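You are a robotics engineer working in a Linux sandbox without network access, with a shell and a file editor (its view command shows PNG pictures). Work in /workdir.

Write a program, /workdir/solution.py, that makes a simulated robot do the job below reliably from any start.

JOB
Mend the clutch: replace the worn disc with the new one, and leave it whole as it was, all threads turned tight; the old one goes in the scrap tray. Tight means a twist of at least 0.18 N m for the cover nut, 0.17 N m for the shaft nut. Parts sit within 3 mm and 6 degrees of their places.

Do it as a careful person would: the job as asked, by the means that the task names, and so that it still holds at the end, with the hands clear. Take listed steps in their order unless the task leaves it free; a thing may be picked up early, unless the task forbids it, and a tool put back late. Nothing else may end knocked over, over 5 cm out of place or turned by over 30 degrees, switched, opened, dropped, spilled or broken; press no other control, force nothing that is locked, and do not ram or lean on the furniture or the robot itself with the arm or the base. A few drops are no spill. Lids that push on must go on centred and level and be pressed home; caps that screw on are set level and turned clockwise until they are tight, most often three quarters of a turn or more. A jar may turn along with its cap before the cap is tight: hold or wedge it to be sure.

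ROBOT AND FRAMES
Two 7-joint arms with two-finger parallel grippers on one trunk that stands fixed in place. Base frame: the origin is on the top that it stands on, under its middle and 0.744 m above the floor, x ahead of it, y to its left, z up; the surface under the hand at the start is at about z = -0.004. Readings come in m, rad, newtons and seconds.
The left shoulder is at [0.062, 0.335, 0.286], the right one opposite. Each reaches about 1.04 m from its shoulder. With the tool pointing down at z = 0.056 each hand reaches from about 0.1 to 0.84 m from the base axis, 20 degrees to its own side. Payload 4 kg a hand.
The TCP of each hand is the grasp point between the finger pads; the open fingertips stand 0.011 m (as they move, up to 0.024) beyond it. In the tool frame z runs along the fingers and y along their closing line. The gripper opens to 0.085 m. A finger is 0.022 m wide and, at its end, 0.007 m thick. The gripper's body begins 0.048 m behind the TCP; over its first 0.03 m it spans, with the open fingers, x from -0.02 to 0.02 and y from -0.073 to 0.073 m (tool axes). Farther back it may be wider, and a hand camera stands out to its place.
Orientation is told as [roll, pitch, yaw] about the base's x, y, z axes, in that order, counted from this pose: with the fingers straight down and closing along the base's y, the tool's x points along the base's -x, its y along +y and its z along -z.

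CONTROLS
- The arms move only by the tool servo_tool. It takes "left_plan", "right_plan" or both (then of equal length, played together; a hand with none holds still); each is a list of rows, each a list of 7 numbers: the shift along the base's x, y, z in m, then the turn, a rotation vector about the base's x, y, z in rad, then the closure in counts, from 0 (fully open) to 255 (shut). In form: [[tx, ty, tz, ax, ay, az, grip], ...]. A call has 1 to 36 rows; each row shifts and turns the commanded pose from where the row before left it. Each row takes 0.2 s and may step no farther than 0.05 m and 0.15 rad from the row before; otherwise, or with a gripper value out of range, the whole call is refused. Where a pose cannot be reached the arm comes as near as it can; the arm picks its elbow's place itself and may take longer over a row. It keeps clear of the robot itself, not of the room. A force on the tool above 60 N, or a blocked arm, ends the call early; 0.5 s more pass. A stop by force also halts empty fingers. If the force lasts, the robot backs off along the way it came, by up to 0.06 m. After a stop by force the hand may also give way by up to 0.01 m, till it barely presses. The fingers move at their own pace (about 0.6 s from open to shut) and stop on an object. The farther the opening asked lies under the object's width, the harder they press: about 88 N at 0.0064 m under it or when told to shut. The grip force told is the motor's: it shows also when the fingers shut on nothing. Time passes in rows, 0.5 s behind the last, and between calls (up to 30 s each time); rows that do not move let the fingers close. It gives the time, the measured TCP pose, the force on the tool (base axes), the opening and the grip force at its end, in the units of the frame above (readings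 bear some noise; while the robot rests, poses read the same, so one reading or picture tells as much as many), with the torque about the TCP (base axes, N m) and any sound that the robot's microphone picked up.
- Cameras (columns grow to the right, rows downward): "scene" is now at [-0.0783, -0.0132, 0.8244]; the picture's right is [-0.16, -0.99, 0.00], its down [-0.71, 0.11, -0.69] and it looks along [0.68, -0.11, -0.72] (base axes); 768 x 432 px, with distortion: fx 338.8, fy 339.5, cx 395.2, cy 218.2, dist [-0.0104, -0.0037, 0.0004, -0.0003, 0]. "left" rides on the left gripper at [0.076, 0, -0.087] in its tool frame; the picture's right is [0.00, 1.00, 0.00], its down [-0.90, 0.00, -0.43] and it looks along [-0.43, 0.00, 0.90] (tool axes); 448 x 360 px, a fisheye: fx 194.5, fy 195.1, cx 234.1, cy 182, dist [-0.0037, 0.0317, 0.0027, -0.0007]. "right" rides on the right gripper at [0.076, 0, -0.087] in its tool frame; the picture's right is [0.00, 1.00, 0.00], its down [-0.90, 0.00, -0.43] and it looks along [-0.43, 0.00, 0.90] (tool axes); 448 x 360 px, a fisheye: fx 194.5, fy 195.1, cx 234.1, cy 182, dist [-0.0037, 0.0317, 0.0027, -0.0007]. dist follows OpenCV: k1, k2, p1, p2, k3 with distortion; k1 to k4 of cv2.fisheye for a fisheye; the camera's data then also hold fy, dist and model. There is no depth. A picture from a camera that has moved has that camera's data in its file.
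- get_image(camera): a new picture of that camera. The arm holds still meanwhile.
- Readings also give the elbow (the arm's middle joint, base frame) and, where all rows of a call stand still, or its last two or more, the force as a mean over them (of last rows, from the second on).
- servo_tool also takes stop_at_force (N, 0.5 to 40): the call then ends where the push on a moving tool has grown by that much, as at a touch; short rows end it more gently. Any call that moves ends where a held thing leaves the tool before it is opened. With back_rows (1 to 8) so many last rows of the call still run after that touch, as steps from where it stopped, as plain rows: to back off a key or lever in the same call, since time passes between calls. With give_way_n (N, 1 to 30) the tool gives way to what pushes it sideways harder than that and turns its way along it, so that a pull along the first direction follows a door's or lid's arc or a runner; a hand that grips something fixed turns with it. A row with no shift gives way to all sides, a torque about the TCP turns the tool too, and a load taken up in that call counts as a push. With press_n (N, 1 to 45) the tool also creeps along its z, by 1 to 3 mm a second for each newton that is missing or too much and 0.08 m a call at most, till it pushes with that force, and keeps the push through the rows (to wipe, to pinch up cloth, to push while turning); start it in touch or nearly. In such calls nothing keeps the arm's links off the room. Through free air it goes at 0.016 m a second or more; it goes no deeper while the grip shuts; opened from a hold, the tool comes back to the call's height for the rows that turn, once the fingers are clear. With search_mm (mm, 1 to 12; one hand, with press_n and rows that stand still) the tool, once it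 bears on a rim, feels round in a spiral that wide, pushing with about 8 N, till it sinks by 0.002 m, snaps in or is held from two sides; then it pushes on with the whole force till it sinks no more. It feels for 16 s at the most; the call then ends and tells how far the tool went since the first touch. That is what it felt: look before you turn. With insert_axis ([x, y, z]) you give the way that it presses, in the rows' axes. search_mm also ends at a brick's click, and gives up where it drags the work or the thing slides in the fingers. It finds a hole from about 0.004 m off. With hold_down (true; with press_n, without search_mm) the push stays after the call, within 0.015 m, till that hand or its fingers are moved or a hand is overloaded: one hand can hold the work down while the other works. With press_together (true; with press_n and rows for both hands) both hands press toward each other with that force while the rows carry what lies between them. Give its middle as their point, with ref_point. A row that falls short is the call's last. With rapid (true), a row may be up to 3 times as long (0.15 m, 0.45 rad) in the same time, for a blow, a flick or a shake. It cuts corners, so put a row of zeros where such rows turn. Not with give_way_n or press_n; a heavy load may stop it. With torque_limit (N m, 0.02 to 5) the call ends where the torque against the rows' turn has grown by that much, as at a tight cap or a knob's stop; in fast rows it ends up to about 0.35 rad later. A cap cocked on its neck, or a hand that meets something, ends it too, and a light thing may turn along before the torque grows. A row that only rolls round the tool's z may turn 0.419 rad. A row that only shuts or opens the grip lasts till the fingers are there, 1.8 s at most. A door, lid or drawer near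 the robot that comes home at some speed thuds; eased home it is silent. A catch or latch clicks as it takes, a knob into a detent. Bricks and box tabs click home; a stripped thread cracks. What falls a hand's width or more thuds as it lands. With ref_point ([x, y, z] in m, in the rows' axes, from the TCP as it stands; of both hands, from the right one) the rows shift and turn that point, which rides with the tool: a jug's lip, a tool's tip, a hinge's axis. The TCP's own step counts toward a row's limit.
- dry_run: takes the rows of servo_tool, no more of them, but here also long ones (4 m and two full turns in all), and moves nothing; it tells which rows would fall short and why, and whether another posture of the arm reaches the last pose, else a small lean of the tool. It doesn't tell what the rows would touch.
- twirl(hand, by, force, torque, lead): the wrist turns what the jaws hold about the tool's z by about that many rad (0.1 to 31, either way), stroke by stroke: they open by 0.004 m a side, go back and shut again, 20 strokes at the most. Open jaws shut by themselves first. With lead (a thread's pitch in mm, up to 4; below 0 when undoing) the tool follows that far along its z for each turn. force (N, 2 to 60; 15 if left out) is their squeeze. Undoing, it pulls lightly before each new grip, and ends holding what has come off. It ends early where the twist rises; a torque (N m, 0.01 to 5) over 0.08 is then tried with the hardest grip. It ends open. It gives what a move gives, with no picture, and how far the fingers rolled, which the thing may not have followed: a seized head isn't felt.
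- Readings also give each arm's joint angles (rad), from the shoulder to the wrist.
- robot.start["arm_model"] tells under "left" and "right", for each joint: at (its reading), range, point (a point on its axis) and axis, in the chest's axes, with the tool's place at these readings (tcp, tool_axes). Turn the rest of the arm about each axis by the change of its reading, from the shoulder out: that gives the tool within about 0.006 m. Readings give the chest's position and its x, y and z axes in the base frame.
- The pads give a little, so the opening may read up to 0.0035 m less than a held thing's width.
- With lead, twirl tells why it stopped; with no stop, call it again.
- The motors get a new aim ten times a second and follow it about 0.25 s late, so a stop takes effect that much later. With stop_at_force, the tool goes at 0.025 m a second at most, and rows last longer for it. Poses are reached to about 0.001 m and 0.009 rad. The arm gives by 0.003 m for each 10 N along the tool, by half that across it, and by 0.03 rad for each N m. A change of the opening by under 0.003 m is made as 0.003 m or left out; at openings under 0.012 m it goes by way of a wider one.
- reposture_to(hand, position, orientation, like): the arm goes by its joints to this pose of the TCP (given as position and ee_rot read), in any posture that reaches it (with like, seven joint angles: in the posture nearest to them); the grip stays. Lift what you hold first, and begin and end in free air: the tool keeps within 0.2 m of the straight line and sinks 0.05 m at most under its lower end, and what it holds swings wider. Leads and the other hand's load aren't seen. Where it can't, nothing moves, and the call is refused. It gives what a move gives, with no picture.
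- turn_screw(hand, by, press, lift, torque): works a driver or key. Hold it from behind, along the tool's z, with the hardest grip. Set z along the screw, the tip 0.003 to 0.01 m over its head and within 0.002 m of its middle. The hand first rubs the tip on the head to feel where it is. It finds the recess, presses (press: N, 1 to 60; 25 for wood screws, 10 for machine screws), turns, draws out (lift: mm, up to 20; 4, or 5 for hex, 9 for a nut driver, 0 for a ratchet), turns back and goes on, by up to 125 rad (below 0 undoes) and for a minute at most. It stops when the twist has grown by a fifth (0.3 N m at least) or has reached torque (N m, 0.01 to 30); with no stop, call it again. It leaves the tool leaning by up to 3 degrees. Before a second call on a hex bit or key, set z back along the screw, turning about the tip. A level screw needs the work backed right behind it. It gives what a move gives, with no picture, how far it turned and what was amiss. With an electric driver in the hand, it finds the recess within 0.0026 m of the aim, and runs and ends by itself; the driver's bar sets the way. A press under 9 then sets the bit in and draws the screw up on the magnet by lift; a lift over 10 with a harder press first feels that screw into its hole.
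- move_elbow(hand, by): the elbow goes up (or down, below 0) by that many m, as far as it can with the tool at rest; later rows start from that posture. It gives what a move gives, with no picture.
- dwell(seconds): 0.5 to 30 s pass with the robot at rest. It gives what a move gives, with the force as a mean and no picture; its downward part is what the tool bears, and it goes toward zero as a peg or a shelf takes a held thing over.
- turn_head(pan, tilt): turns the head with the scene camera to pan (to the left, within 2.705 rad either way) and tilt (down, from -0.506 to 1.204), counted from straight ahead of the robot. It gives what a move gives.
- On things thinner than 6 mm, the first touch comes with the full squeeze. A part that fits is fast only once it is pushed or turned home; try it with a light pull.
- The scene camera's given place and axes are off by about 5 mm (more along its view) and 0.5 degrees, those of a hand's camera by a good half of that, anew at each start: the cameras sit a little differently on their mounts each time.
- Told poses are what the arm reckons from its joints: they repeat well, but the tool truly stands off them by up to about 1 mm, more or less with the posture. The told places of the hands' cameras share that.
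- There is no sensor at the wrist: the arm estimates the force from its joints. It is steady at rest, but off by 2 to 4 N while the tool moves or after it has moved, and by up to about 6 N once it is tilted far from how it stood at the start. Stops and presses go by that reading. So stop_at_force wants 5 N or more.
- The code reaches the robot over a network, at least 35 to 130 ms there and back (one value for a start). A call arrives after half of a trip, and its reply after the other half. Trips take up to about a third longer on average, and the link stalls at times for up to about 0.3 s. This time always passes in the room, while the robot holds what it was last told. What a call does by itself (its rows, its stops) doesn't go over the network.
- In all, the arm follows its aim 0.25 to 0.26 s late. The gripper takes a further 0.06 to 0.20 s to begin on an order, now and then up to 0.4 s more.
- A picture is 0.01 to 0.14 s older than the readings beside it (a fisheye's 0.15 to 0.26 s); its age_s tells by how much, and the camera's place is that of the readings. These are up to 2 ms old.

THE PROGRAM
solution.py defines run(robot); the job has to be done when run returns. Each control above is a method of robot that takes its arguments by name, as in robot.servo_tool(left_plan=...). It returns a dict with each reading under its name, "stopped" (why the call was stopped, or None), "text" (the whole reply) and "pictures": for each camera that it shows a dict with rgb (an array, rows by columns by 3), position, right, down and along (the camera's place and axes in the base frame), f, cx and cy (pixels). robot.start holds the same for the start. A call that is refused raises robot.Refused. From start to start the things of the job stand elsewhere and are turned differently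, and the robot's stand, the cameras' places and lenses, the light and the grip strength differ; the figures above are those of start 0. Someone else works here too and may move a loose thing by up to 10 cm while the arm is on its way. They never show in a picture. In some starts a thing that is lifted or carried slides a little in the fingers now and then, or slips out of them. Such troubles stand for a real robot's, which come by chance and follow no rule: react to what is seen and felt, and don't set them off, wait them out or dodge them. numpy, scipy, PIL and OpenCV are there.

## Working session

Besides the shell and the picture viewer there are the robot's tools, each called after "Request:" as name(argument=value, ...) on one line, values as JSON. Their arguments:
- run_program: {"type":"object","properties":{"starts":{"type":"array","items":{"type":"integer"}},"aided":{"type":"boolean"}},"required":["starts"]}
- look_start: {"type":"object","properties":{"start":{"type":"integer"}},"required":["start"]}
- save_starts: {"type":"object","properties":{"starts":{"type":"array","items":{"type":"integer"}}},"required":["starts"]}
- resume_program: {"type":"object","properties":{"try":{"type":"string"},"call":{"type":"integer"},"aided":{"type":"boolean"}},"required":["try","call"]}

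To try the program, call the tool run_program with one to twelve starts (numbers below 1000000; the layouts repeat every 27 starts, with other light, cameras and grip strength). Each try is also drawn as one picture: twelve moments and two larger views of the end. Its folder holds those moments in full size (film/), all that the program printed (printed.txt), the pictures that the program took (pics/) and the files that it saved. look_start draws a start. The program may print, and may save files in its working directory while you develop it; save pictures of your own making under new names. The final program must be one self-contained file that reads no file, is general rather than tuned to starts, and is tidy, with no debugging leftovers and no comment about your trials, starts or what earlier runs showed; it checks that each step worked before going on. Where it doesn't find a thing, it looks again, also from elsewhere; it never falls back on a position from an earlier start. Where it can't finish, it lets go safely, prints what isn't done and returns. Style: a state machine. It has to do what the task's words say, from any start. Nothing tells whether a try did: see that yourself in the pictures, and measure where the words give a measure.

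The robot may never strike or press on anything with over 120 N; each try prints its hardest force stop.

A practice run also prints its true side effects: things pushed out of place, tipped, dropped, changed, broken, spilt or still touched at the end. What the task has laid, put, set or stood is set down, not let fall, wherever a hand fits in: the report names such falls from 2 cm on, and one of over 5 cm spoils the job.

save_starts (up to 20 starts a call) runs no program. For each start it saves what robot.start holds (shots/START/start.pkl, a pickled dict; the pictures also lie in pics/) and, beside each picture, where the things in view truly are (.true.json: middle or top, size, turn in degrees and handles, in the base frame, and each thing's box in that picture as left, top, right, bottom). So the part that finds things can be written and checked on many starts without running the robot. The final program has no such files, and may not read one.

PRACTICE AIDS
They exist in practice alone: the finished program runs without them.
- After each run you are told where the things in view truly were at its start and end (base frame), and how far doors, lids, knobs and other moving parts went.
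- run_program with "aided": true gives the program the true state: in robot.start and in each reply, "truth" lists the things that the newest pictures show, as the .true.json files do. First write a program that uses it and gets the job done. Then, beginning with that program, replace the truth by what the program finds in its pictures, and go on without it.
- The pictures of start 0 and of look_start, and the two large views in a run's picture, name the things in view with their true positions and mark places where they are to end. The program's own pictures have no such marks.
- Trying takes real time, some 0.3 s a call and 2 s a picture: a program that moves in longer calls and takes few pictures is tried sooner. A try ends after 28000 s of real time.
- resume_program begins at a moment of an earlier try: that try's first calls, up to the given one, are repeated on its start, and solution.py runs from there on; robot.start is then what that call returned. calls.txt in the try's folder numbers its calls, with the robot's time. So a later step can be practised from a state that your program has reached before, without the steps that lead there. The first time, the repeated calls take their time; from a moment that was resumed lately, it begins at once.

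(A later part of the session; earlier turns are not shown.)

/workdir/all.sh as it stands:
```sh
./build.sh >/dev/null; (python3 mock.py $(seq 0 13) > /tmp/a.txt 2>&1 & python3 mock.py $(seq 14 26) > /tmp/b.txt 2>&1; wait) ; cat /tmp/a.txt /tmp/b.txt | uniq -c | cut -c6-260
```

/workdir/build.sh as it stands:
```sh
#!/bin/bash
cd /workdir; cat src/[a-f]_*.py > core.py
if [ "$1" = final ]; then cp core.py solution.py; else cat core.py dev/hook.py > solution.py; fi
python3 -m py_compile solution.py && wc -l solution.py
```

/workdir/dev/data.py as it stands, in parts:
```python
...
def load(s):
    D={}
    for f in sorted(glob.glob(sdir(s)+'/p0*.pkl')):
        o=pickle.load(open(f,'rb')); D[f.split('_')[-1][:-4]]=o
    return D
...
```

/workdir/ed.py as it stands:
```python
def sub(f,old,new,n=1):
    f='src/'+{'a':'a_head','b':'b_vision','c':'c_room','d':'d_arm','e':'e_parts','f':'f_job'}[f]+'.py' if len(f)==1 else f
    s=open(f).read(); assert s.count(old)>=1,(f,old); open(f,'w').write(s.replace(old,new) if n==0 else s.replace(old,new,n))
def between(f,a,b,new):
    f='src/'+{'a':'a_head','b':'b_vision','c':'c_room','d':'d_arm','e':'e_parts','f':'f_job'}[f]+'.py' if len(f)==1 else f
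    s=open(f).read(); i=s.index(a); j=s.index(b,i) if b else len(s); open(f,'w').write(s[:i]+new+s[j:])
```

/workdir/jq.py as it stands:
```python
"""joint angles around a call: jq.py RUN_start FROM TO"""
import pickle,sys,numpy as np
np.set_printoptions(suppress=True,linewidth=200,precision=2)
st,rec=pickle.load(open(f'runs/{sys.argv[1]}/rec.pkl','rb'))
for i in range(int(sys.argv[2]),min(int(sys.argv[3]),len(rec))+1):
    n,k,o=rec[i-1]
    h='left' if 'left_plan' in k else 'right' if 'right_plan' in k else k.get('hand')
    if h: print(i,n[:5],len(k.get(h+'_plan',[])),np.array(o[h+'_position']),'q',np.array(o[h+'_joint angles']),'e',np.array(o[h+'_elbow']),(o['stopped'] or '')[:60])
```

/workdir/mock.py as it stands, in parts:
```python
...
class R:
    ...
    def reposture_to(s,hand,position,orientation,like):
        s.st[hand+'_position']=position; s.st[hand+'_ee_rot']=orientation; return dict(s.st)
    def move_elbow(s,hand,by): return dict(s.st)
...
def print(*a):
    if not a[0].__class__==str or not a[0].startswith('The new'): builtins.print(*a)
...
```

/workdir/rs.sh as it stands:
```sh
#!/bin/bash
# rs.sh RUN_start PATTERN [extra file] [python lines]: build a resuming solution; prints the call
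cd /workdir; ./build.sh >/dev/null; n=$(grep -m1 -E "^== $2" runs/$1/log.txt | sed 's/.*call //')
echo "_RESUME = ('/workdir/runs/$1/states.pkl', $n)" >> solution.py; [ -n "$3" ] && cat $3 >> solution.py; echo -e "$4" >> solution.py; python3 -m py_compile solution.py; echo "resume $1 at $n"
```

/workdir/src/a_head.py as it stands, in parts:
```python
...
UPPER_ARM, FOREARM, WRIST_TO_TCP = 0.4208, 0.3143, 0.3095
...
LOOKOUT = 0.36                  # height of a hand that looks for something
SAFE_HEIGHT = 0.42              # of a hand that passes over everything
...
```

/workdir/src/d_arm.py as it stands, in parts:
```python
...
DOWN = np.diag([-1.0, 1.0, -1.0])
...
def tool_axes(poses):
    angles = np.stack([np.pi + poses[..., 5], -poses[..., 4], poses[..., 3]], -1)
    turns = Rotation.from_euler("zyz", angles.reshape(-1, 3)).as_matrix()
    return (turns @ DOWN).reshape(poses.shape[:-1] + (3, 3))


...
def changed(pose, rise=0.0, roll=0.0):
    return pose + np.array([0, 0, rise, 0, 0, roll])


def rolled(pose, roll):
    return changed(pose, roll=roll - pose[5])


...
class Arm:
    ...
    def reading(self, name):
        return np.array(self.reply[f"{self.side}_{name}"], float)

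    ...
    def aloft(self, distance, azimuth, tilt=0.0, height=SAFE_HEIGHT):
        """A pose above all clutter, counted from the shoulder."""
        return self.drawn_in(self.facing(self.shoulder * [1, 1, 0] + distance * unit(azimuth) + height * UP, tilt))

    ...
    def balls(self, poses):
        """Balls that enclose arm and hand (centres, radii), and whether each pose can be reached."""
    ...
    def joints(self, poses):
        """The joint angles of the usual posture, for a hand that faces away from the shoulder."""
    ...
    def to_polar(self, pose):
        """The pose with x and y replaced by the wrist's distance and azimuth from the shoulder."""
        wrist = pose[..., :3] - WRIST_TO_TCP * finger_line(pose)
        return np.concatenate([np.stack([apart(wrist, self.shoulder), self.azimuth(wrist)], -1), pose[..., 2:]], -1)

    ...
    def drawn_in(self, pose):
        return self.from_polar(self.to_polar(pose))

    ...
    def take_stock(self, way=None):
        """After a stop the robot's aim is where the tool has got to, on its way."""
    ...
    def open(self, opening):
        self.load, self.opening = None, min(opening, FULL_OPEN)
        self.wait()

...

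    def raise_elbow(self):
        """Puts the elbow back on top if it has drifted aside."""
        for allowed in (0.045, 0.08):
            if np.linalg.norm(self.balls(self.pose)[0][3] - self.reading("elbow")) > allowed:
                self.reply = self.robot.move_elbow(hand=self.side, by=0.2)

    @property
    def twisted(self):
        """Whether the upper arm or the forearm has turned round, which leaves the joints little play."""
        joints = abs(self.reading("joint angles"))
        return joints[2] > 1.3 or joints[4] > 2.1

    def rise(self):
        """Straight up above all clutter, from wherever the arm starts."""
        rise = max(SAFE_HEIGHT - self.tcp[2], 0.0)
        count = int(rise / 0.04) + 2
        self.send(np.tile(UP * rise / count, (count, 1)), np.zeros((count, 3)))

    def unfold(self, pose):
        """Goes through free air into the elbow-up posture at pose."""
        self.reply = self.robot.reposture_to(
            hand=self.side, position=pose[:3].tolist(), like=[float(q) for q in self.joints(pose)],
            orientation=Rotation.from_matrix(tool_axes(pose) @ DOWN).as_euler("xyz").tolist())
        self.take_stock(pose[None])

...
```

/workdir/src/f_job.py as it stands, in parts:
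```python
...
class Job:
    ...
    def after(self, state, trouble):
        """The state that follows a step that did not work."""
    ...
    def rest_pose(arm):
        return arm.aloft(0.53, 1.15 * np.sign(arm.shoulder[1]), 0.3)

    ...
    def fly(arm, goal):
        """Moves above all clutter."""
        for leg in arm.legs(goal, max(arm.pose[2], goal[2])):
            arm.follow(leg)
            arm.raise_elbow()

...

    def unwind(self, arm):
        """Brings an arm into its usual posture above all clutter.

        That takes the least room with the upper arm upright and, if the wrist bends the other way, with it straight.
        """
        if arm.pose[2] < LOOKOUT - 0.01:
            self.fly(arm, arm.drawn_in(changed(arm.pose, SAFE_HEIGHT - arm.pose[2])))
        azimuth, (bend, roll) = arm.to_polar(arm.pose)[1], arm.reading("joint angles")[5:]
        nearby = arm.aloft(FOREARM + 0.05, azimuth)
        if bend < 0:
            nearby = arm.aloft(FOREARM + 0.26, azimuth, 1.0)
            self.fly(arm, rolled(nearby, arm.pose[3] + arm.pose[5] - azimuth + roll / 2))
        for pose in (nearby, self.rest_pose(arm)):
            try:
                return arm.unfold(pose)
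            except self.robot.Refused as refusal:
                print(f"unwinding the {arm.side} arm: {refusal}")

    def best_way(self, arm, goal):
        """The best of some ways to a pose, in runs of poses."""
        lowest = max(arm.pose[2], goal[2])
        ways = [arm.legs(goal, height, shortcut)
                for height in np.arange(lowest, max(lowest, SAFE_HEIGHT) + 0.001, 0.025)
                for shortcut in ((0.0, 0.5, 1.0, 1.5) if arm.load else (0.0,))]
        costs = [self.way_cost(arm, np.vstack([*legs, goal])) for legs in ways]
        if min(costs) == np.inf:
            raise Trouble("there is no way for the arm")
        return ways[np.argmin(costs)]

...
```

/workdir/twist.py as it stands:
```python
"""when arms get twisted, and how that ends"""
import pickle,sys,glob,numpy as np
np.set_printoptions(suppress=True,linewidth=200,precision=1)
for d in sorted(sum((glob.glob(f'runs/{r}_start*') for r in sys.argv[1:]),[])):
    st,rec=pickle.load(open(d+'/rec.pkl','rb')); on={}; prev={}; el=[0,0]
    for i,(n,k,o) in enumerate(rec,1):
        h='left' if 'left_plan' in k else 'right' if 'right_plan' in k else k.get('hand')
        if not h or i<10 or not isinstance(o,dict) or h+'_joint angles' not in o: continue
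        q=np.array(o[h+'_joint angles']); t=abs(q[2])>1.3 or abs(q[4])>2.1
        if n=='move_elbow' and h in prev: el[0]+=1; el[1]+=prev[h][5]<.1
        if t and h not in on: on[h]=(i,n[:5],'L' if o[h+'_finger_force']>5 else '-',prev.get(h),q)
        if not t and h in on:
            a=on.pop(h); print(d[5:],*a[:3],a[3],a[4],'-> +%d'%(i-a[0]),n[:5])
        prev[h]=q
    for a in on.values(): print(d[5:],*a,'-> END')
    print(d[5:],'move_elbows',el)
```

```bash
cd /workdir && sed -n 590,600p runs/050_start304/calls.txt; cat > /tmp/y.py <<'EOF'
def _MAIN(J):
    arm=J.arm
    def q(tag): print(tag, np.round(arm.tcp,2), np.round(arm.reading('joint angles'),2))
    def tr(tag,pose,like):
        try:
            arm.reply=J.robot.reposture_to(hand=arm.side,position=pose[:3].tolist(),orientation=Rotation.from_matrix(tool_axes(pose)@DOWN).as_euler('xyz').tolist(),**({} if like is None else dict(like=[float(x) for x in like])))
            arm.take_stock(pose[None]); q(tag+' OK'); return True
        except J.robot.Refused as e: print(tag,'no',np.round(like,2) if like is not None else '')
    arm.raise_elbow()
    J.fly(arm, arm.drawn_in(changed(arm.pose, SAFE_HEIGHT - arm.pose[2]))); q('up')
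    az=arm.to_polar(arm.pose)[1]; near=arm.aloft(FOREARM+.26,az,1.0)
    J.fly(arm, rolled(near, arm.pose[3]+arm.pose[5]-az+arm.reading('joint angles')[6]/4)); q('straight')
    j=arm.reading('joint angles'); tr('same',arm.pose,j)
    u=np.array(arm.joints(near),float); u[6]=-arm.pose[5]
    tr('in place',arm.pose,u)
    tr('roll0',near,arm.joints(near))
    if abs(arm.reading('joint angles')[4])>2:
        near=arm.aloft(FOREARM+.29,az+.6,1.0)
        J.fly(arm,rolled(near,arm.pose[5])); q('swung')
        u=np.array(arm.joints(near),float); u[6]=-arm.pose[5]
        tr('in place',arm.pose,u); tr('roll0',near,arm.joints(near))
    if abs(arm.reading('joint angles')[4])>2:
        tr('no like',near,None)
EOF
./rs.sh 047_start304 'fit spring t=937' /tmp/y.py
```

```text
590 935.9 s get_image
591 936.8 s servo_tool
592 943.1 s move_elbow
593 946.0 s move_elbow
594 948.0 s servo_tool
595 949.9 s servo_tool
596 953.1 s servo_tool
597 955.0 s servo_tool
598 961.2 s servo_tool
599 963.9 s move_elbow
600 964.8 s move_elbow
resume 047_start304 at 591
```

Request:
resume_program(try="047_start304", call=591)

```text
start 304: the program ran to its end; ended at 961 s after 12 calls; force stops 0; side effects: clutch spring is still touched; picture: runs/051_start304/film.png
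truly, at the start (base frame, m): new disc middle [0.059, -0.202, 0.009], turned 127.0 degrees; clutch cover middle [0.303, 0.179, 0.071], turned -96.0 degrees; belt pulley middle [0.303, 0.179, 0.117], turned -96.0 degrees; cover nut middle [0.311, 0.259, 0.065], turned -84.0 degrees; cover nut middle [0.294, 0.1, 0.064], turned -96.0 degrees; shaft nut middle [0.303, 0.179, 0.135], turned -96.0 degrees; scrap tray top [0.201, -0.021, 0.002], turned -80.0 degrees; leaflet middle [0.406, -0.203, 0.137], turned 84.0 degrees; eyelet bar middle [0.637, -0.096, 0.008], turned 84.0 degrees; leaflet middle [0.522, 0.227, 0.137], turned -96.0 degrees; scrap tray middle [0.201, -0.021, 0.009], turned -80.0 degrees; felt washer middle [0.639, -0.295, 0.017], turned 84.0 degrees; felt washer middle [0.634, -0.352, 0.017], turned 84.0 degrees; tension disc middle [0.696, -0.301, 0.016], turned 84.0 degrees
truly, at the end (base frame, m): new disc middle [0.303, 0.179, 0.045], turned -51.0 degrees; clutch spring middle [0.558, -0.037, 0.407], turned -172.0 degrees; clutch cover middle [0.3, 0.4, 0.023], turned -75.0 degrees; spacer collar middle [0.16, 0.16, 0.004], turned -49.0 degrees; belt pulley middle [0.401, 0.54, 0.007], turned -52.0 degrees; cover nut middle [0.18, -0.14, 0.009], turned -106.0 degrees; cover nut middle [0.181, -0.2, 0.009], turned -79.0 degrees; shaft nut middle [0.16, 0.099, 0.006], turned 52.0 degrees; worn disc middle [0.201, -0.02, 0.013], turned 153.0 degrees; scrap tray top [0.201, -0.021, 0.002], turned -80.0 degrees; leaflet middle [0.406, -0.203, 0.137], turned 84.0 degrees; leaflet middle [0.484, -0.693, 0.137], turned -96.0 degrees; leaflet middle [0.522, 0.227, 0.137], turned -96.0 degrees; eyelet bar middle [0.637, -0.096, 0.008], turned 84.0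 degrees
up [ 0.12 -0.13  0.42] [ 1.69  0.09  0.52  1.52  2.74 -1.22 -2.27]
straight [ 0.25 -0.21  0.42] [ 1.66  0.04  0.46  1.92  2.9  -0.2  -1.6 ]
same OK [ 0.25 -0.21  0.42] [ 1.67  0.04  0.46  1.92  2.93 -0.19 -1.63]
in place no [1.24 0.05 0.   1.9  0.   0.18 1.3 ]
roll0 no [1.24 0.05 0.   1.9  0.   0.18 0.  ]
swung [ 0.55 -0.03  0.42] [ 1.16  0.12  0.6   1.85  2.6  -0.21 -1.33]
in place no [0.64 0.12 0.   1.83 0.   0.19 1.3 ]
roll0 no [0.64 0.12 0.   1.83 0.   0.19 0.  ]
no like OK [ 0.55 -0.03  0.42] [ 1.44  0.15  0.94  1.85  2.37 -0.26 -2.41]
```

```bash
cd /workdir; cat > /tmp/q.py <<'EOF'
import pickle,sys,glob,numpy as np,os
np.set_printoptions(suppress=True,linewidth=200,precision=1)
rows=[]
for d in sorted(glob.glob('runs/0[2-4]*_start*')):
    if not os.path.exists(d+'/rec.pkl'): continue
    try: st,rec=pickle.load(open(d+'/rec.pkl','rb'))
    except Exception: continue
    prev={h:np.array(st[h+'_joint angles']) for h in('left','right') if h+'_joint angles' in st}
    for i,(n,k,o) in enumerate(rec,1):
        h='left' if 'left_plan' in k else 'right' if 'right_plan' in k else k.get('hand')
        if not h or not isinstance(o,dict) or h+'_joint angles' not in o: continue
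        q=np.array(o[h+'_joint angles'])
        if n=='reposture_to' and h in prev: rows.append((d[5:],i,h[0],'L' if o[h+'_finger_force']>5 else '-',prev[h],q))
        prev[h]=q
print(len(rows)); print(st['arm_model']['left']['range'])
for r in [r for r in rows if r[3]=='L'][:8]: print(*r)
print()
for r in sorted(rows,key=lambda r:-abs(r[4][4]-r[5][4]))[:5]: print(*r)
print()
for r in sorted(rows,key=lambda r:r[4][5])[:4]: print(*r)
print()
for r in sorted(rows,key=lambda r:-abs(r[4]-r[5]).max())[:4]: print(*r)
EOF
python3 /tmp/q.py
```

```text
195
[[-3.05433, 3.05433], [-2.19911, 2.19911], [-3.05433, 3.05433], [0.03491, 2.53073], [-3.05433, 3.05433], [-2.04204, 2.04204], [-3.05433, 3.05433]]
020_start50 406 l L [ 2.9  0.8  1.9  1.7 -0.1  1.1 -0.8] [ 2.1  0.1  0.3  1.7  0.8  1.4 -1.7]
043_start196 573 l L [ 1.6 -0.2  0.8  1.7 -0.2  1.9  2.4] [-1.1  0.3  0.   1.2 -0.   1.4  0. ]
043_start223 180 l L [ 1.4 -0.1  0.3  1.7 -0.2  1.8  2.4] [-1.1  0.3  0.   1.2 -0.   1.4  0. ]
047_start304 512 l L [ 1.6 -0.2  0.6  1.7 -0.2  1.2  0.7] [ 0.9  0.1  0.   1.4 -0.   1.7  0. ]

039_start156 229 l - [-0.2  0.2 -1.5  1.5 -2.9 -1.7  2.9] [-1.2  0.3 -0.   1.2  0.   1.4 -0. ]
038_start139 6 r - [-0.5  0.8 -0.6  0.4 -2.7 -2.   3. ] [-1.2  0.3 -0.   1.2  0.   1.4 -0. ]
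040_start152 208 r - [-0.2  0.8 -0.2  1.   1.3  0.5 -1.3] [-1.2  0.3 -0.   1.2  0.   1.4  0. ]
040_start152 184 r - [-0.2  0.8 -0.2  1.   1.3  0.5 -1.3] [-1.2  0.3 -0.   1.2  0.   1.4 -0. ]
020_start50 406 l L [ 2.9  0.8  1.9  1.7 -0.1  1.1 -0.8] [ 2.1  0.1  0.3  1.7  0.8  1.4 -1.7]

038_start139 6 r - [-0.5  0.8 -0.6  0.4 -2.7 -2.   3. ] [-1.2  0.3 -0.   1.2  0.   1.4 -0. ]
039_start156 229 l - [-0.2  0.2 -1.5  1.5 -2.9 -1.7  2.9] [-1.2  0.3 -0.   1.2  0.   1.4 -0. ]
040_start152 208 r - [-0.2  0.8 -0.2  1.   1.3  0.5 -1.3] [-1.2  0.3 -0.   1.2  0.   1.4  0. ]
040_start152 184 r - [-0.2  0.8 -0.2  1.   1.3  0.5 -1.3] [-1.2  0.3 -0.   1.2  0.   1.4 -0. ]

031_start86 6 r - [ 2.3 -0.6  1.2  1.4  0.6  1.9  2.2] [-1.1  0.3  0.   1.2 -0.   1.4  0. ]
032_start114 6 r - [ 2.3 -0.4  1.4  1.4  0.5  1.8  2.4] [-1.1  0.3  0.   1.2 -0.   1.4  0. ]
038_start139 6 r - [-0.5  0.8 -0.6  0.4 -2.7 -2.   3. ] [-1.2  0.3 -0.   1.2  0.   1.4 -0. ]
023_start45 6 r - [ 2.2 -0.6  1.1  1.5  0.6  1.9  2.2] [-1.1  0.3  0.   1.2 -0.   1.4  0. ]
```

```bash
cd /workdir && python3 twist.py 043 | grep move_elbows | sed 's/np.int64//' | tr '\n' ' '; python3 - <<'EOF'
exec(open('ed.py').read())
between('f','    def unwind(self, arm):','    def best_way(self, arm, goal):','''    def unwind(self, arm):
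        """Brings an arm into its usual posture above all clutter, which is easiest with the upper arm upright."""
        if arm.pose[2] < LOOKOUT - 0.01:
            self.fly(arm, arm.drawn_in(changed(arm.pose, SAFE_HEIGHT - arm.pose[2])))
        for pose in (arm.aloft(FOREARM + 0.05, arm.to_polar(arm.pose)[1]), self.rest_pose(arm)):
            try:
                return arm.unfold(pose)
            except self.robot.Refused as refusal:
                print(f"unwinding the {arm.side} arm: {refusal}")

''')
between('d','    def raise_elbow(self):','    def rise(self):','''    def raise_elbow(self):
        """Puts the elbow back on top if it has drifted aside; not with the wrist straight, which could flip over."""
        for allowed in (0.045, 0.08):
            drift = np.linalg.norm(self.balls(self.pose)[0][3] - self.reading("elbow"))
            if drift > allowed and not -0.3 < self.reading("joint angles")[5] < 0.1:
                self.reply = self.robot.move_elbow(hand=self.side, by=0.2)

    @property
    def twisted(self):
        """Whether the upper arm or the forearm has turned round, which leaves the joints little play."""
        _, _, upper_arm, _, forearm, bend, _ = self.reading("joint angles")
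        return abs(upper_arm) > 1.3 or abs(forearm) > (2.1 if bend > -0.3 else 1.2)

''')
EOF
cat > /tmp/x.py <<'EOF'
def _MAIN(J):
    if FLIP:
        for _ in range(2): J.arm.reply=J.robot.move_elbow(hand='left',by=.2)
    state=J.choose
    for _ in range(16):
        try: state=state()
        except (Trouble,J.robot.Refused) as t: state=J.after(state,t)
        if J.part.name!='spring': break
EOF
./rs.sh 047_start304 'fit spring t=937' /tmp/x.py 'FLIP=False'
```

```text
043_start189 move_elbows [17, (0)] 043_start190 move_elbows [12, (0)] 043_start191 move_elbows [17, (0)] 043_start196 move_elbows [32, (1)] 043_start198 move_elbows [12, (0)] 043_start204 move_elbows [18, (0)] 043_start206 move_elbows [14, (0)] 043_start210 move_elbows [16, (0)] 043_start214 move_elbows [38, (0)] 043_start223 move_elbows [39, (1)] 043_start237 move_elbows [21, (1)] 043_start241 move_elbows [30, (0)] resume 047_start304 at 591
```

Request:
resume_program(try="047_start304", call=591)

```text
start 304: the program ran to its end; ended at 959 s after 12 calls; force stops 0; side effects: none; picture: runs/052_start304/film.png
truly, at the start (base frame, m): new disc middle [0.059, -0.202, 0.009], turned 127.0 degrees; clutch cover middle [0.303, 0.179, 0.071], turned -96.0 degrees; belt pulley middle [0.303, 0.179, 0.117], turned -96.0 degrees; cover nut middle [0.311, 0.259, 0.065], turned -84.0 degrees; cover nut middle [0.294, 0.1, 0.064], turned -96.0 degrees; shaft nut middle [0.303, 0.179, 0.135], turned -96.0 degrees; scrap tray top [0.201, -0.021, 0.002], turned -80.0 degrees; leaflet middle [0.406, -0.203, 0.137], turned 84.0 degrees; eyelet bar middle [0.637, -0.096, 0.008], turned 84.0 degrees; leaflet middle [0.522, 0.227, 0.137], turned -96.0 degrees; scrap tray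 middle [0.201, -0.021, 0.009], turned -80.0 degrees; felt washer middle [0.639, -0.295, 0.017], turned 84.0 degrees; felt washer middle [0.634, -0.352, 0.017], turned 84.0 degrees; tension disc middle [0.696, -0.301, 0.016], turned 84.0 degrees
truly, at the end (base frame, m): new disc middle [0.303, 0.179, 0.045], turned -51.0 degrees; clutch spring middle [0.301, 0.178, 0.065], turned -97.0 degrees; clutch cover middle [0.3, 0.4, 0.023], turned -75.0 degrees; spacer collar middle [0.16, 0.16, 0.004], turned -49.0 degrees; belt pulley middle [0.401, 0.54, 0.007], turned -52.0 degrees; cover nut middle [0.18, -0.14, 0.009], turned -106.0 degrees; cover nut middle [0.181, -0.2, 0.009], turned -79.0 degrees; shaft nut middle [0.16, 0.099, 0.006], turned 52.0 degrees; worn disc middle [0.201, -0.02, 0.013], turned 153.0 degrees; scrap tray top [0.201, -0.021, 0.002], turned -80.0 degrees; leaflet middle [0.522, 0.227, 0.137], turned -96.0 degrees; scrap tray middle [0.201, -0.021, 0.009], turned -80.0 degrees; leaflet middle [0.406, -0.203, 0.137], turned 84.0 degrees; leaflet middle [0.484, -0.693, 0.137], turned -96.0 degrees
```

```bash
cd /workdir && python3 jq.py 052_start304 1 10 | cut -c1-110; ./rs.sh 047_start304 'fit spring t=937' /tmp/x.py 'FLIP=True'
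```

```text
1 servo 4 [ 0.12 -0.13  0.18] q [ 1.33  0.33  0.13  2.05 -0.76  0.54  1.37] e [0.1  0.2  0.68] 
2 servo 11 [0.21 0.03 0.18] q [ 2.69  0.36  1.62  2.42 -0.33  0.34 -0.29] e [-0.07  0.25  0.68] 
3 move_ 0 [0.21 0.03 0.18] q [ 2.43  0.12  1.13  2.42  0.58  0.37 -1.27] e [0.02 0.29 0.7 ] 
4 servo 10 [0.3  0.17 0.18] q [ 2.06  0.37  1.26  2.28  0.17  0.75 -1.69] e [-0.01  0.18  0.67] 
5 move_ 0 [0.3  0.17 0.18] q [ 1.85  0.26  0.93  2.27  0.37  0.8  -1.94] e [0.04 0.22 0.69] 
6 servo 1 [0.3  0.17 0.18] q [ 1.85  0.26  0.93  2.27  0.37  0.8  -1.94] e [0.04 0.22 0.69] 
8 servo 1 [0.3  0.17 0.17] q [ 1.83  0.29  0.92  2.29  0.36  0.75 -1.93] e [0.04 0.21 0.69] 
9 servo 19 [0.3  0.17 0.08] q [ 1.65  0.56  0.77  2.4   0.23  0.39 -1.9 ] e [0.05 0.1  0.64] stopped in row 19
10 servo 1 [0.3  0.17 0.08] q [ 1.65  0.56  0.77  2.4   0.23  0.38 -1.9 ] e [0.05 0.1  0.64] 
resume 047_start304 at 591
```

Request:
resume_program(try="047_start304", call=591)

```text
start 304: the program ran to its end; ended at 1033 s after 62 calls; force stops 0; side effects: none; picture: runs/053_start304/film.png
truly, at the start (base frame, m): new disc middle [0.059, -0.202, 0.009], turned 127.0 degrees; clutch cover middle [0.303, 0.179, 0.071], turned -96.0 degrees; belt pulley middle [0.303, 0.179, 0.117], turned -96.0 degrees; cover nut middle [0.311, 0.259, 0.065], turned -84.0 degrees; cover nut middle [0.294, 0.1, 0.064], turned -96.0 degrees; shaft nut middle [0.303, 0.179, 0.135], turned -96.0 degrees; scrap tray top [0.201, -0.021, 0.002], turned -80.0 degrees; leaflet middle [0.406, -0.203, 0.137], turned 84.0 degrees; eyelet bar middle [0.637, -0.096, 0.008], turned 84.0 degrees; leaflet middle [0.522, 0.227, 0.137], turned -96.0 degrees; scrap tray middle [0.201, -0.021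, 0.009], turned -80.0 degrees; felt washer middle [0.639, -0.295, 0.017], turned 84.0 degrees; felt washer middle [0.634, -0.352, 0.017], turned 84.0 degrees; tension disc middle [0.696, -0.301, 0.016], turned 84.0 degrees
truly, at the end (base frame, m): new disc middle [0.303, 0.179, 0.045], turned -51.0 degrees; clutch spring middle [0.302, 0.178, 0.065], turned -97.0 degrees; clutch cover middle [0.3, 0.4, 0.023], turned -75.0 degrees; spacer collar middle [0.16, 0.16, 0.004], turned -49.0 degrees; belt pulley middle [0.401, 0.54, 0.007], turned -52.0 degrees; cover nut middle [0.18, -0.14, 0.009], turned -106.0 degrees; cover nut middle [0.181, -0.2, 0.009], turned -79.0 degrees; shaft nut middle [0.16, 0.099, 0.006], turned 52.0 degrees; worn disc middle [0.201, -0.02, 0.013], turned 153.0 degrees; scrap tray top [0.201, -0.021, 0.002], turned -80.0 degrees; leaflet middle [0.522, 0.227, 0.137], turned -96.0 degrees; scrap tray middle [0.201, -0.021, 0.009], turned -80.0 degrees; leaflet middle [0.406, -0.203, 0.137], turned 84.0 degrees; leaflet middle [0.484, -0.693, 0.137], turned -96.0 degrees
unwinding the left arm: it found no way there; nothing moved
unwinding the left arm: it found no way there; nothing moved
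unwinding the left arm: it found no way there; nothing moved
unwinding the left arm: it found no way there; nothing moved
fit spring: the left arm could not go on
unwinding the left arm: it found no way there; nothing moved
unwinding the left arm: it found no way there; nothing moved
unwinding the left arm: it found no way there; nothing moved
unwinding the left arm: it found no way there; nothing moved
unwinding the left arm: it found no way there; nothing moved
unwinding the left arm: it found no way there; nothing moved
```

```bash
cd /workdir; timeout 400 bash all.sh | cut -c1-60 | paste - - ; awk 'length>120' core.py; ./build.sh; tail -3 solution.py | cut -c1-100; rm -rf src_054; cp -r src src_054
```

```text
 1 0 right cpu 9 min 28 {} ['worn disR0.5@0.71,-0.15', 'worn	 1 1 right cpu 11 min 15 {'pick_up new disc': 14} ['worn dis
 1 2 right cpu 21 min 10 {'pick_up new disc': 10} ['worn dis	 1 3 right cpu 12 min 21 {} ['worn disR0.5@0.78,-0.08', 'new
 1 4 right cpu 8 min 20 {} ['worn disR0.5@0.85,-0.05']	 1 5 right cpu 22 min 32 {} ['worn disR0.5@0.85,-0.48', 'wor
 1 6 right cpu 13 min 31 {} ['worn disR0.5@0.77,-0.00', 'wor	 1 7 left cpu 6 min 39 {} ['worn disL0.5@0.20,-0.01']
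 1 8 right cpu 14 min 32 {} ['worn disR0.5@0.79,-0.02', 'wor	 1 10 right cpu 15 min 28 {} ['worn disR0.5@0.79,-0.04', 'wo
 1 11 right cpu 13 min 26 {} ['worn disR0.5@0.80,0.01', 'new	 1 12 right cpu 19 min 17 {} ['worn disR0.5@0.80,-0.02', 'ne
 1 13 right cpu 13 min 28 {} ['worn disR0.5@0.78,-0.10', 'ne	 1 14 right cpu 11 min 42 {} ['worn disR0.5@0.79,-0.04', 'wo
 1 15 right cpu 11 min 11 {'pick_up new disc': 10} ['worn di	 1 16 right cpu 19 min 35 {} ['worn disR0.5@0.87,-0.38', 'wo
 1 17 right cpu 15 min 35 {} ['worn disR0.5@0.74,-0.06']	 1 18 right cpu 12 min 33 {} ['worn disR0.5@0.75,-0.12', 'ne
 1 19 right cpu 15 min 35 {} ['worn disR0.5@0.82,-0.05', 'ne	 1 20 right cpu 4 min 31 {} ['worn disR0.5@0.82,0.02']
 1 21 left cpu 12 min 50 {} ['worn disL0.5@0.16,-0.07']	 1 22 right cpu 5 min 42 {} ['worn disR0.5@0.78,0.08']
 1 23 right cpu 13 min 18 {} ['worn disR0.5@0.80,0.00', 'new	 1 24 right cpu 5 min 36 {} ['worn disR0.5@0.74,0.16']
 1 25 right cpu 7 min 44 {} ['worn disR0.5@0.17,0.07']	 1 26 right cpu 10 min 21 {} ['worn disR0.5@0.81,-0.00', 'wo
1799 solution.py
    try: _MAIN(J) if '_MAIN' in globals() else J.run()
    except Exception: _w(_tb.format_exc()); raise
    finally: _pk.dump((dict(robot.start, pictures=None), _rec), open('rec.pkl', 'wb')); _pk.dump(_st
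```

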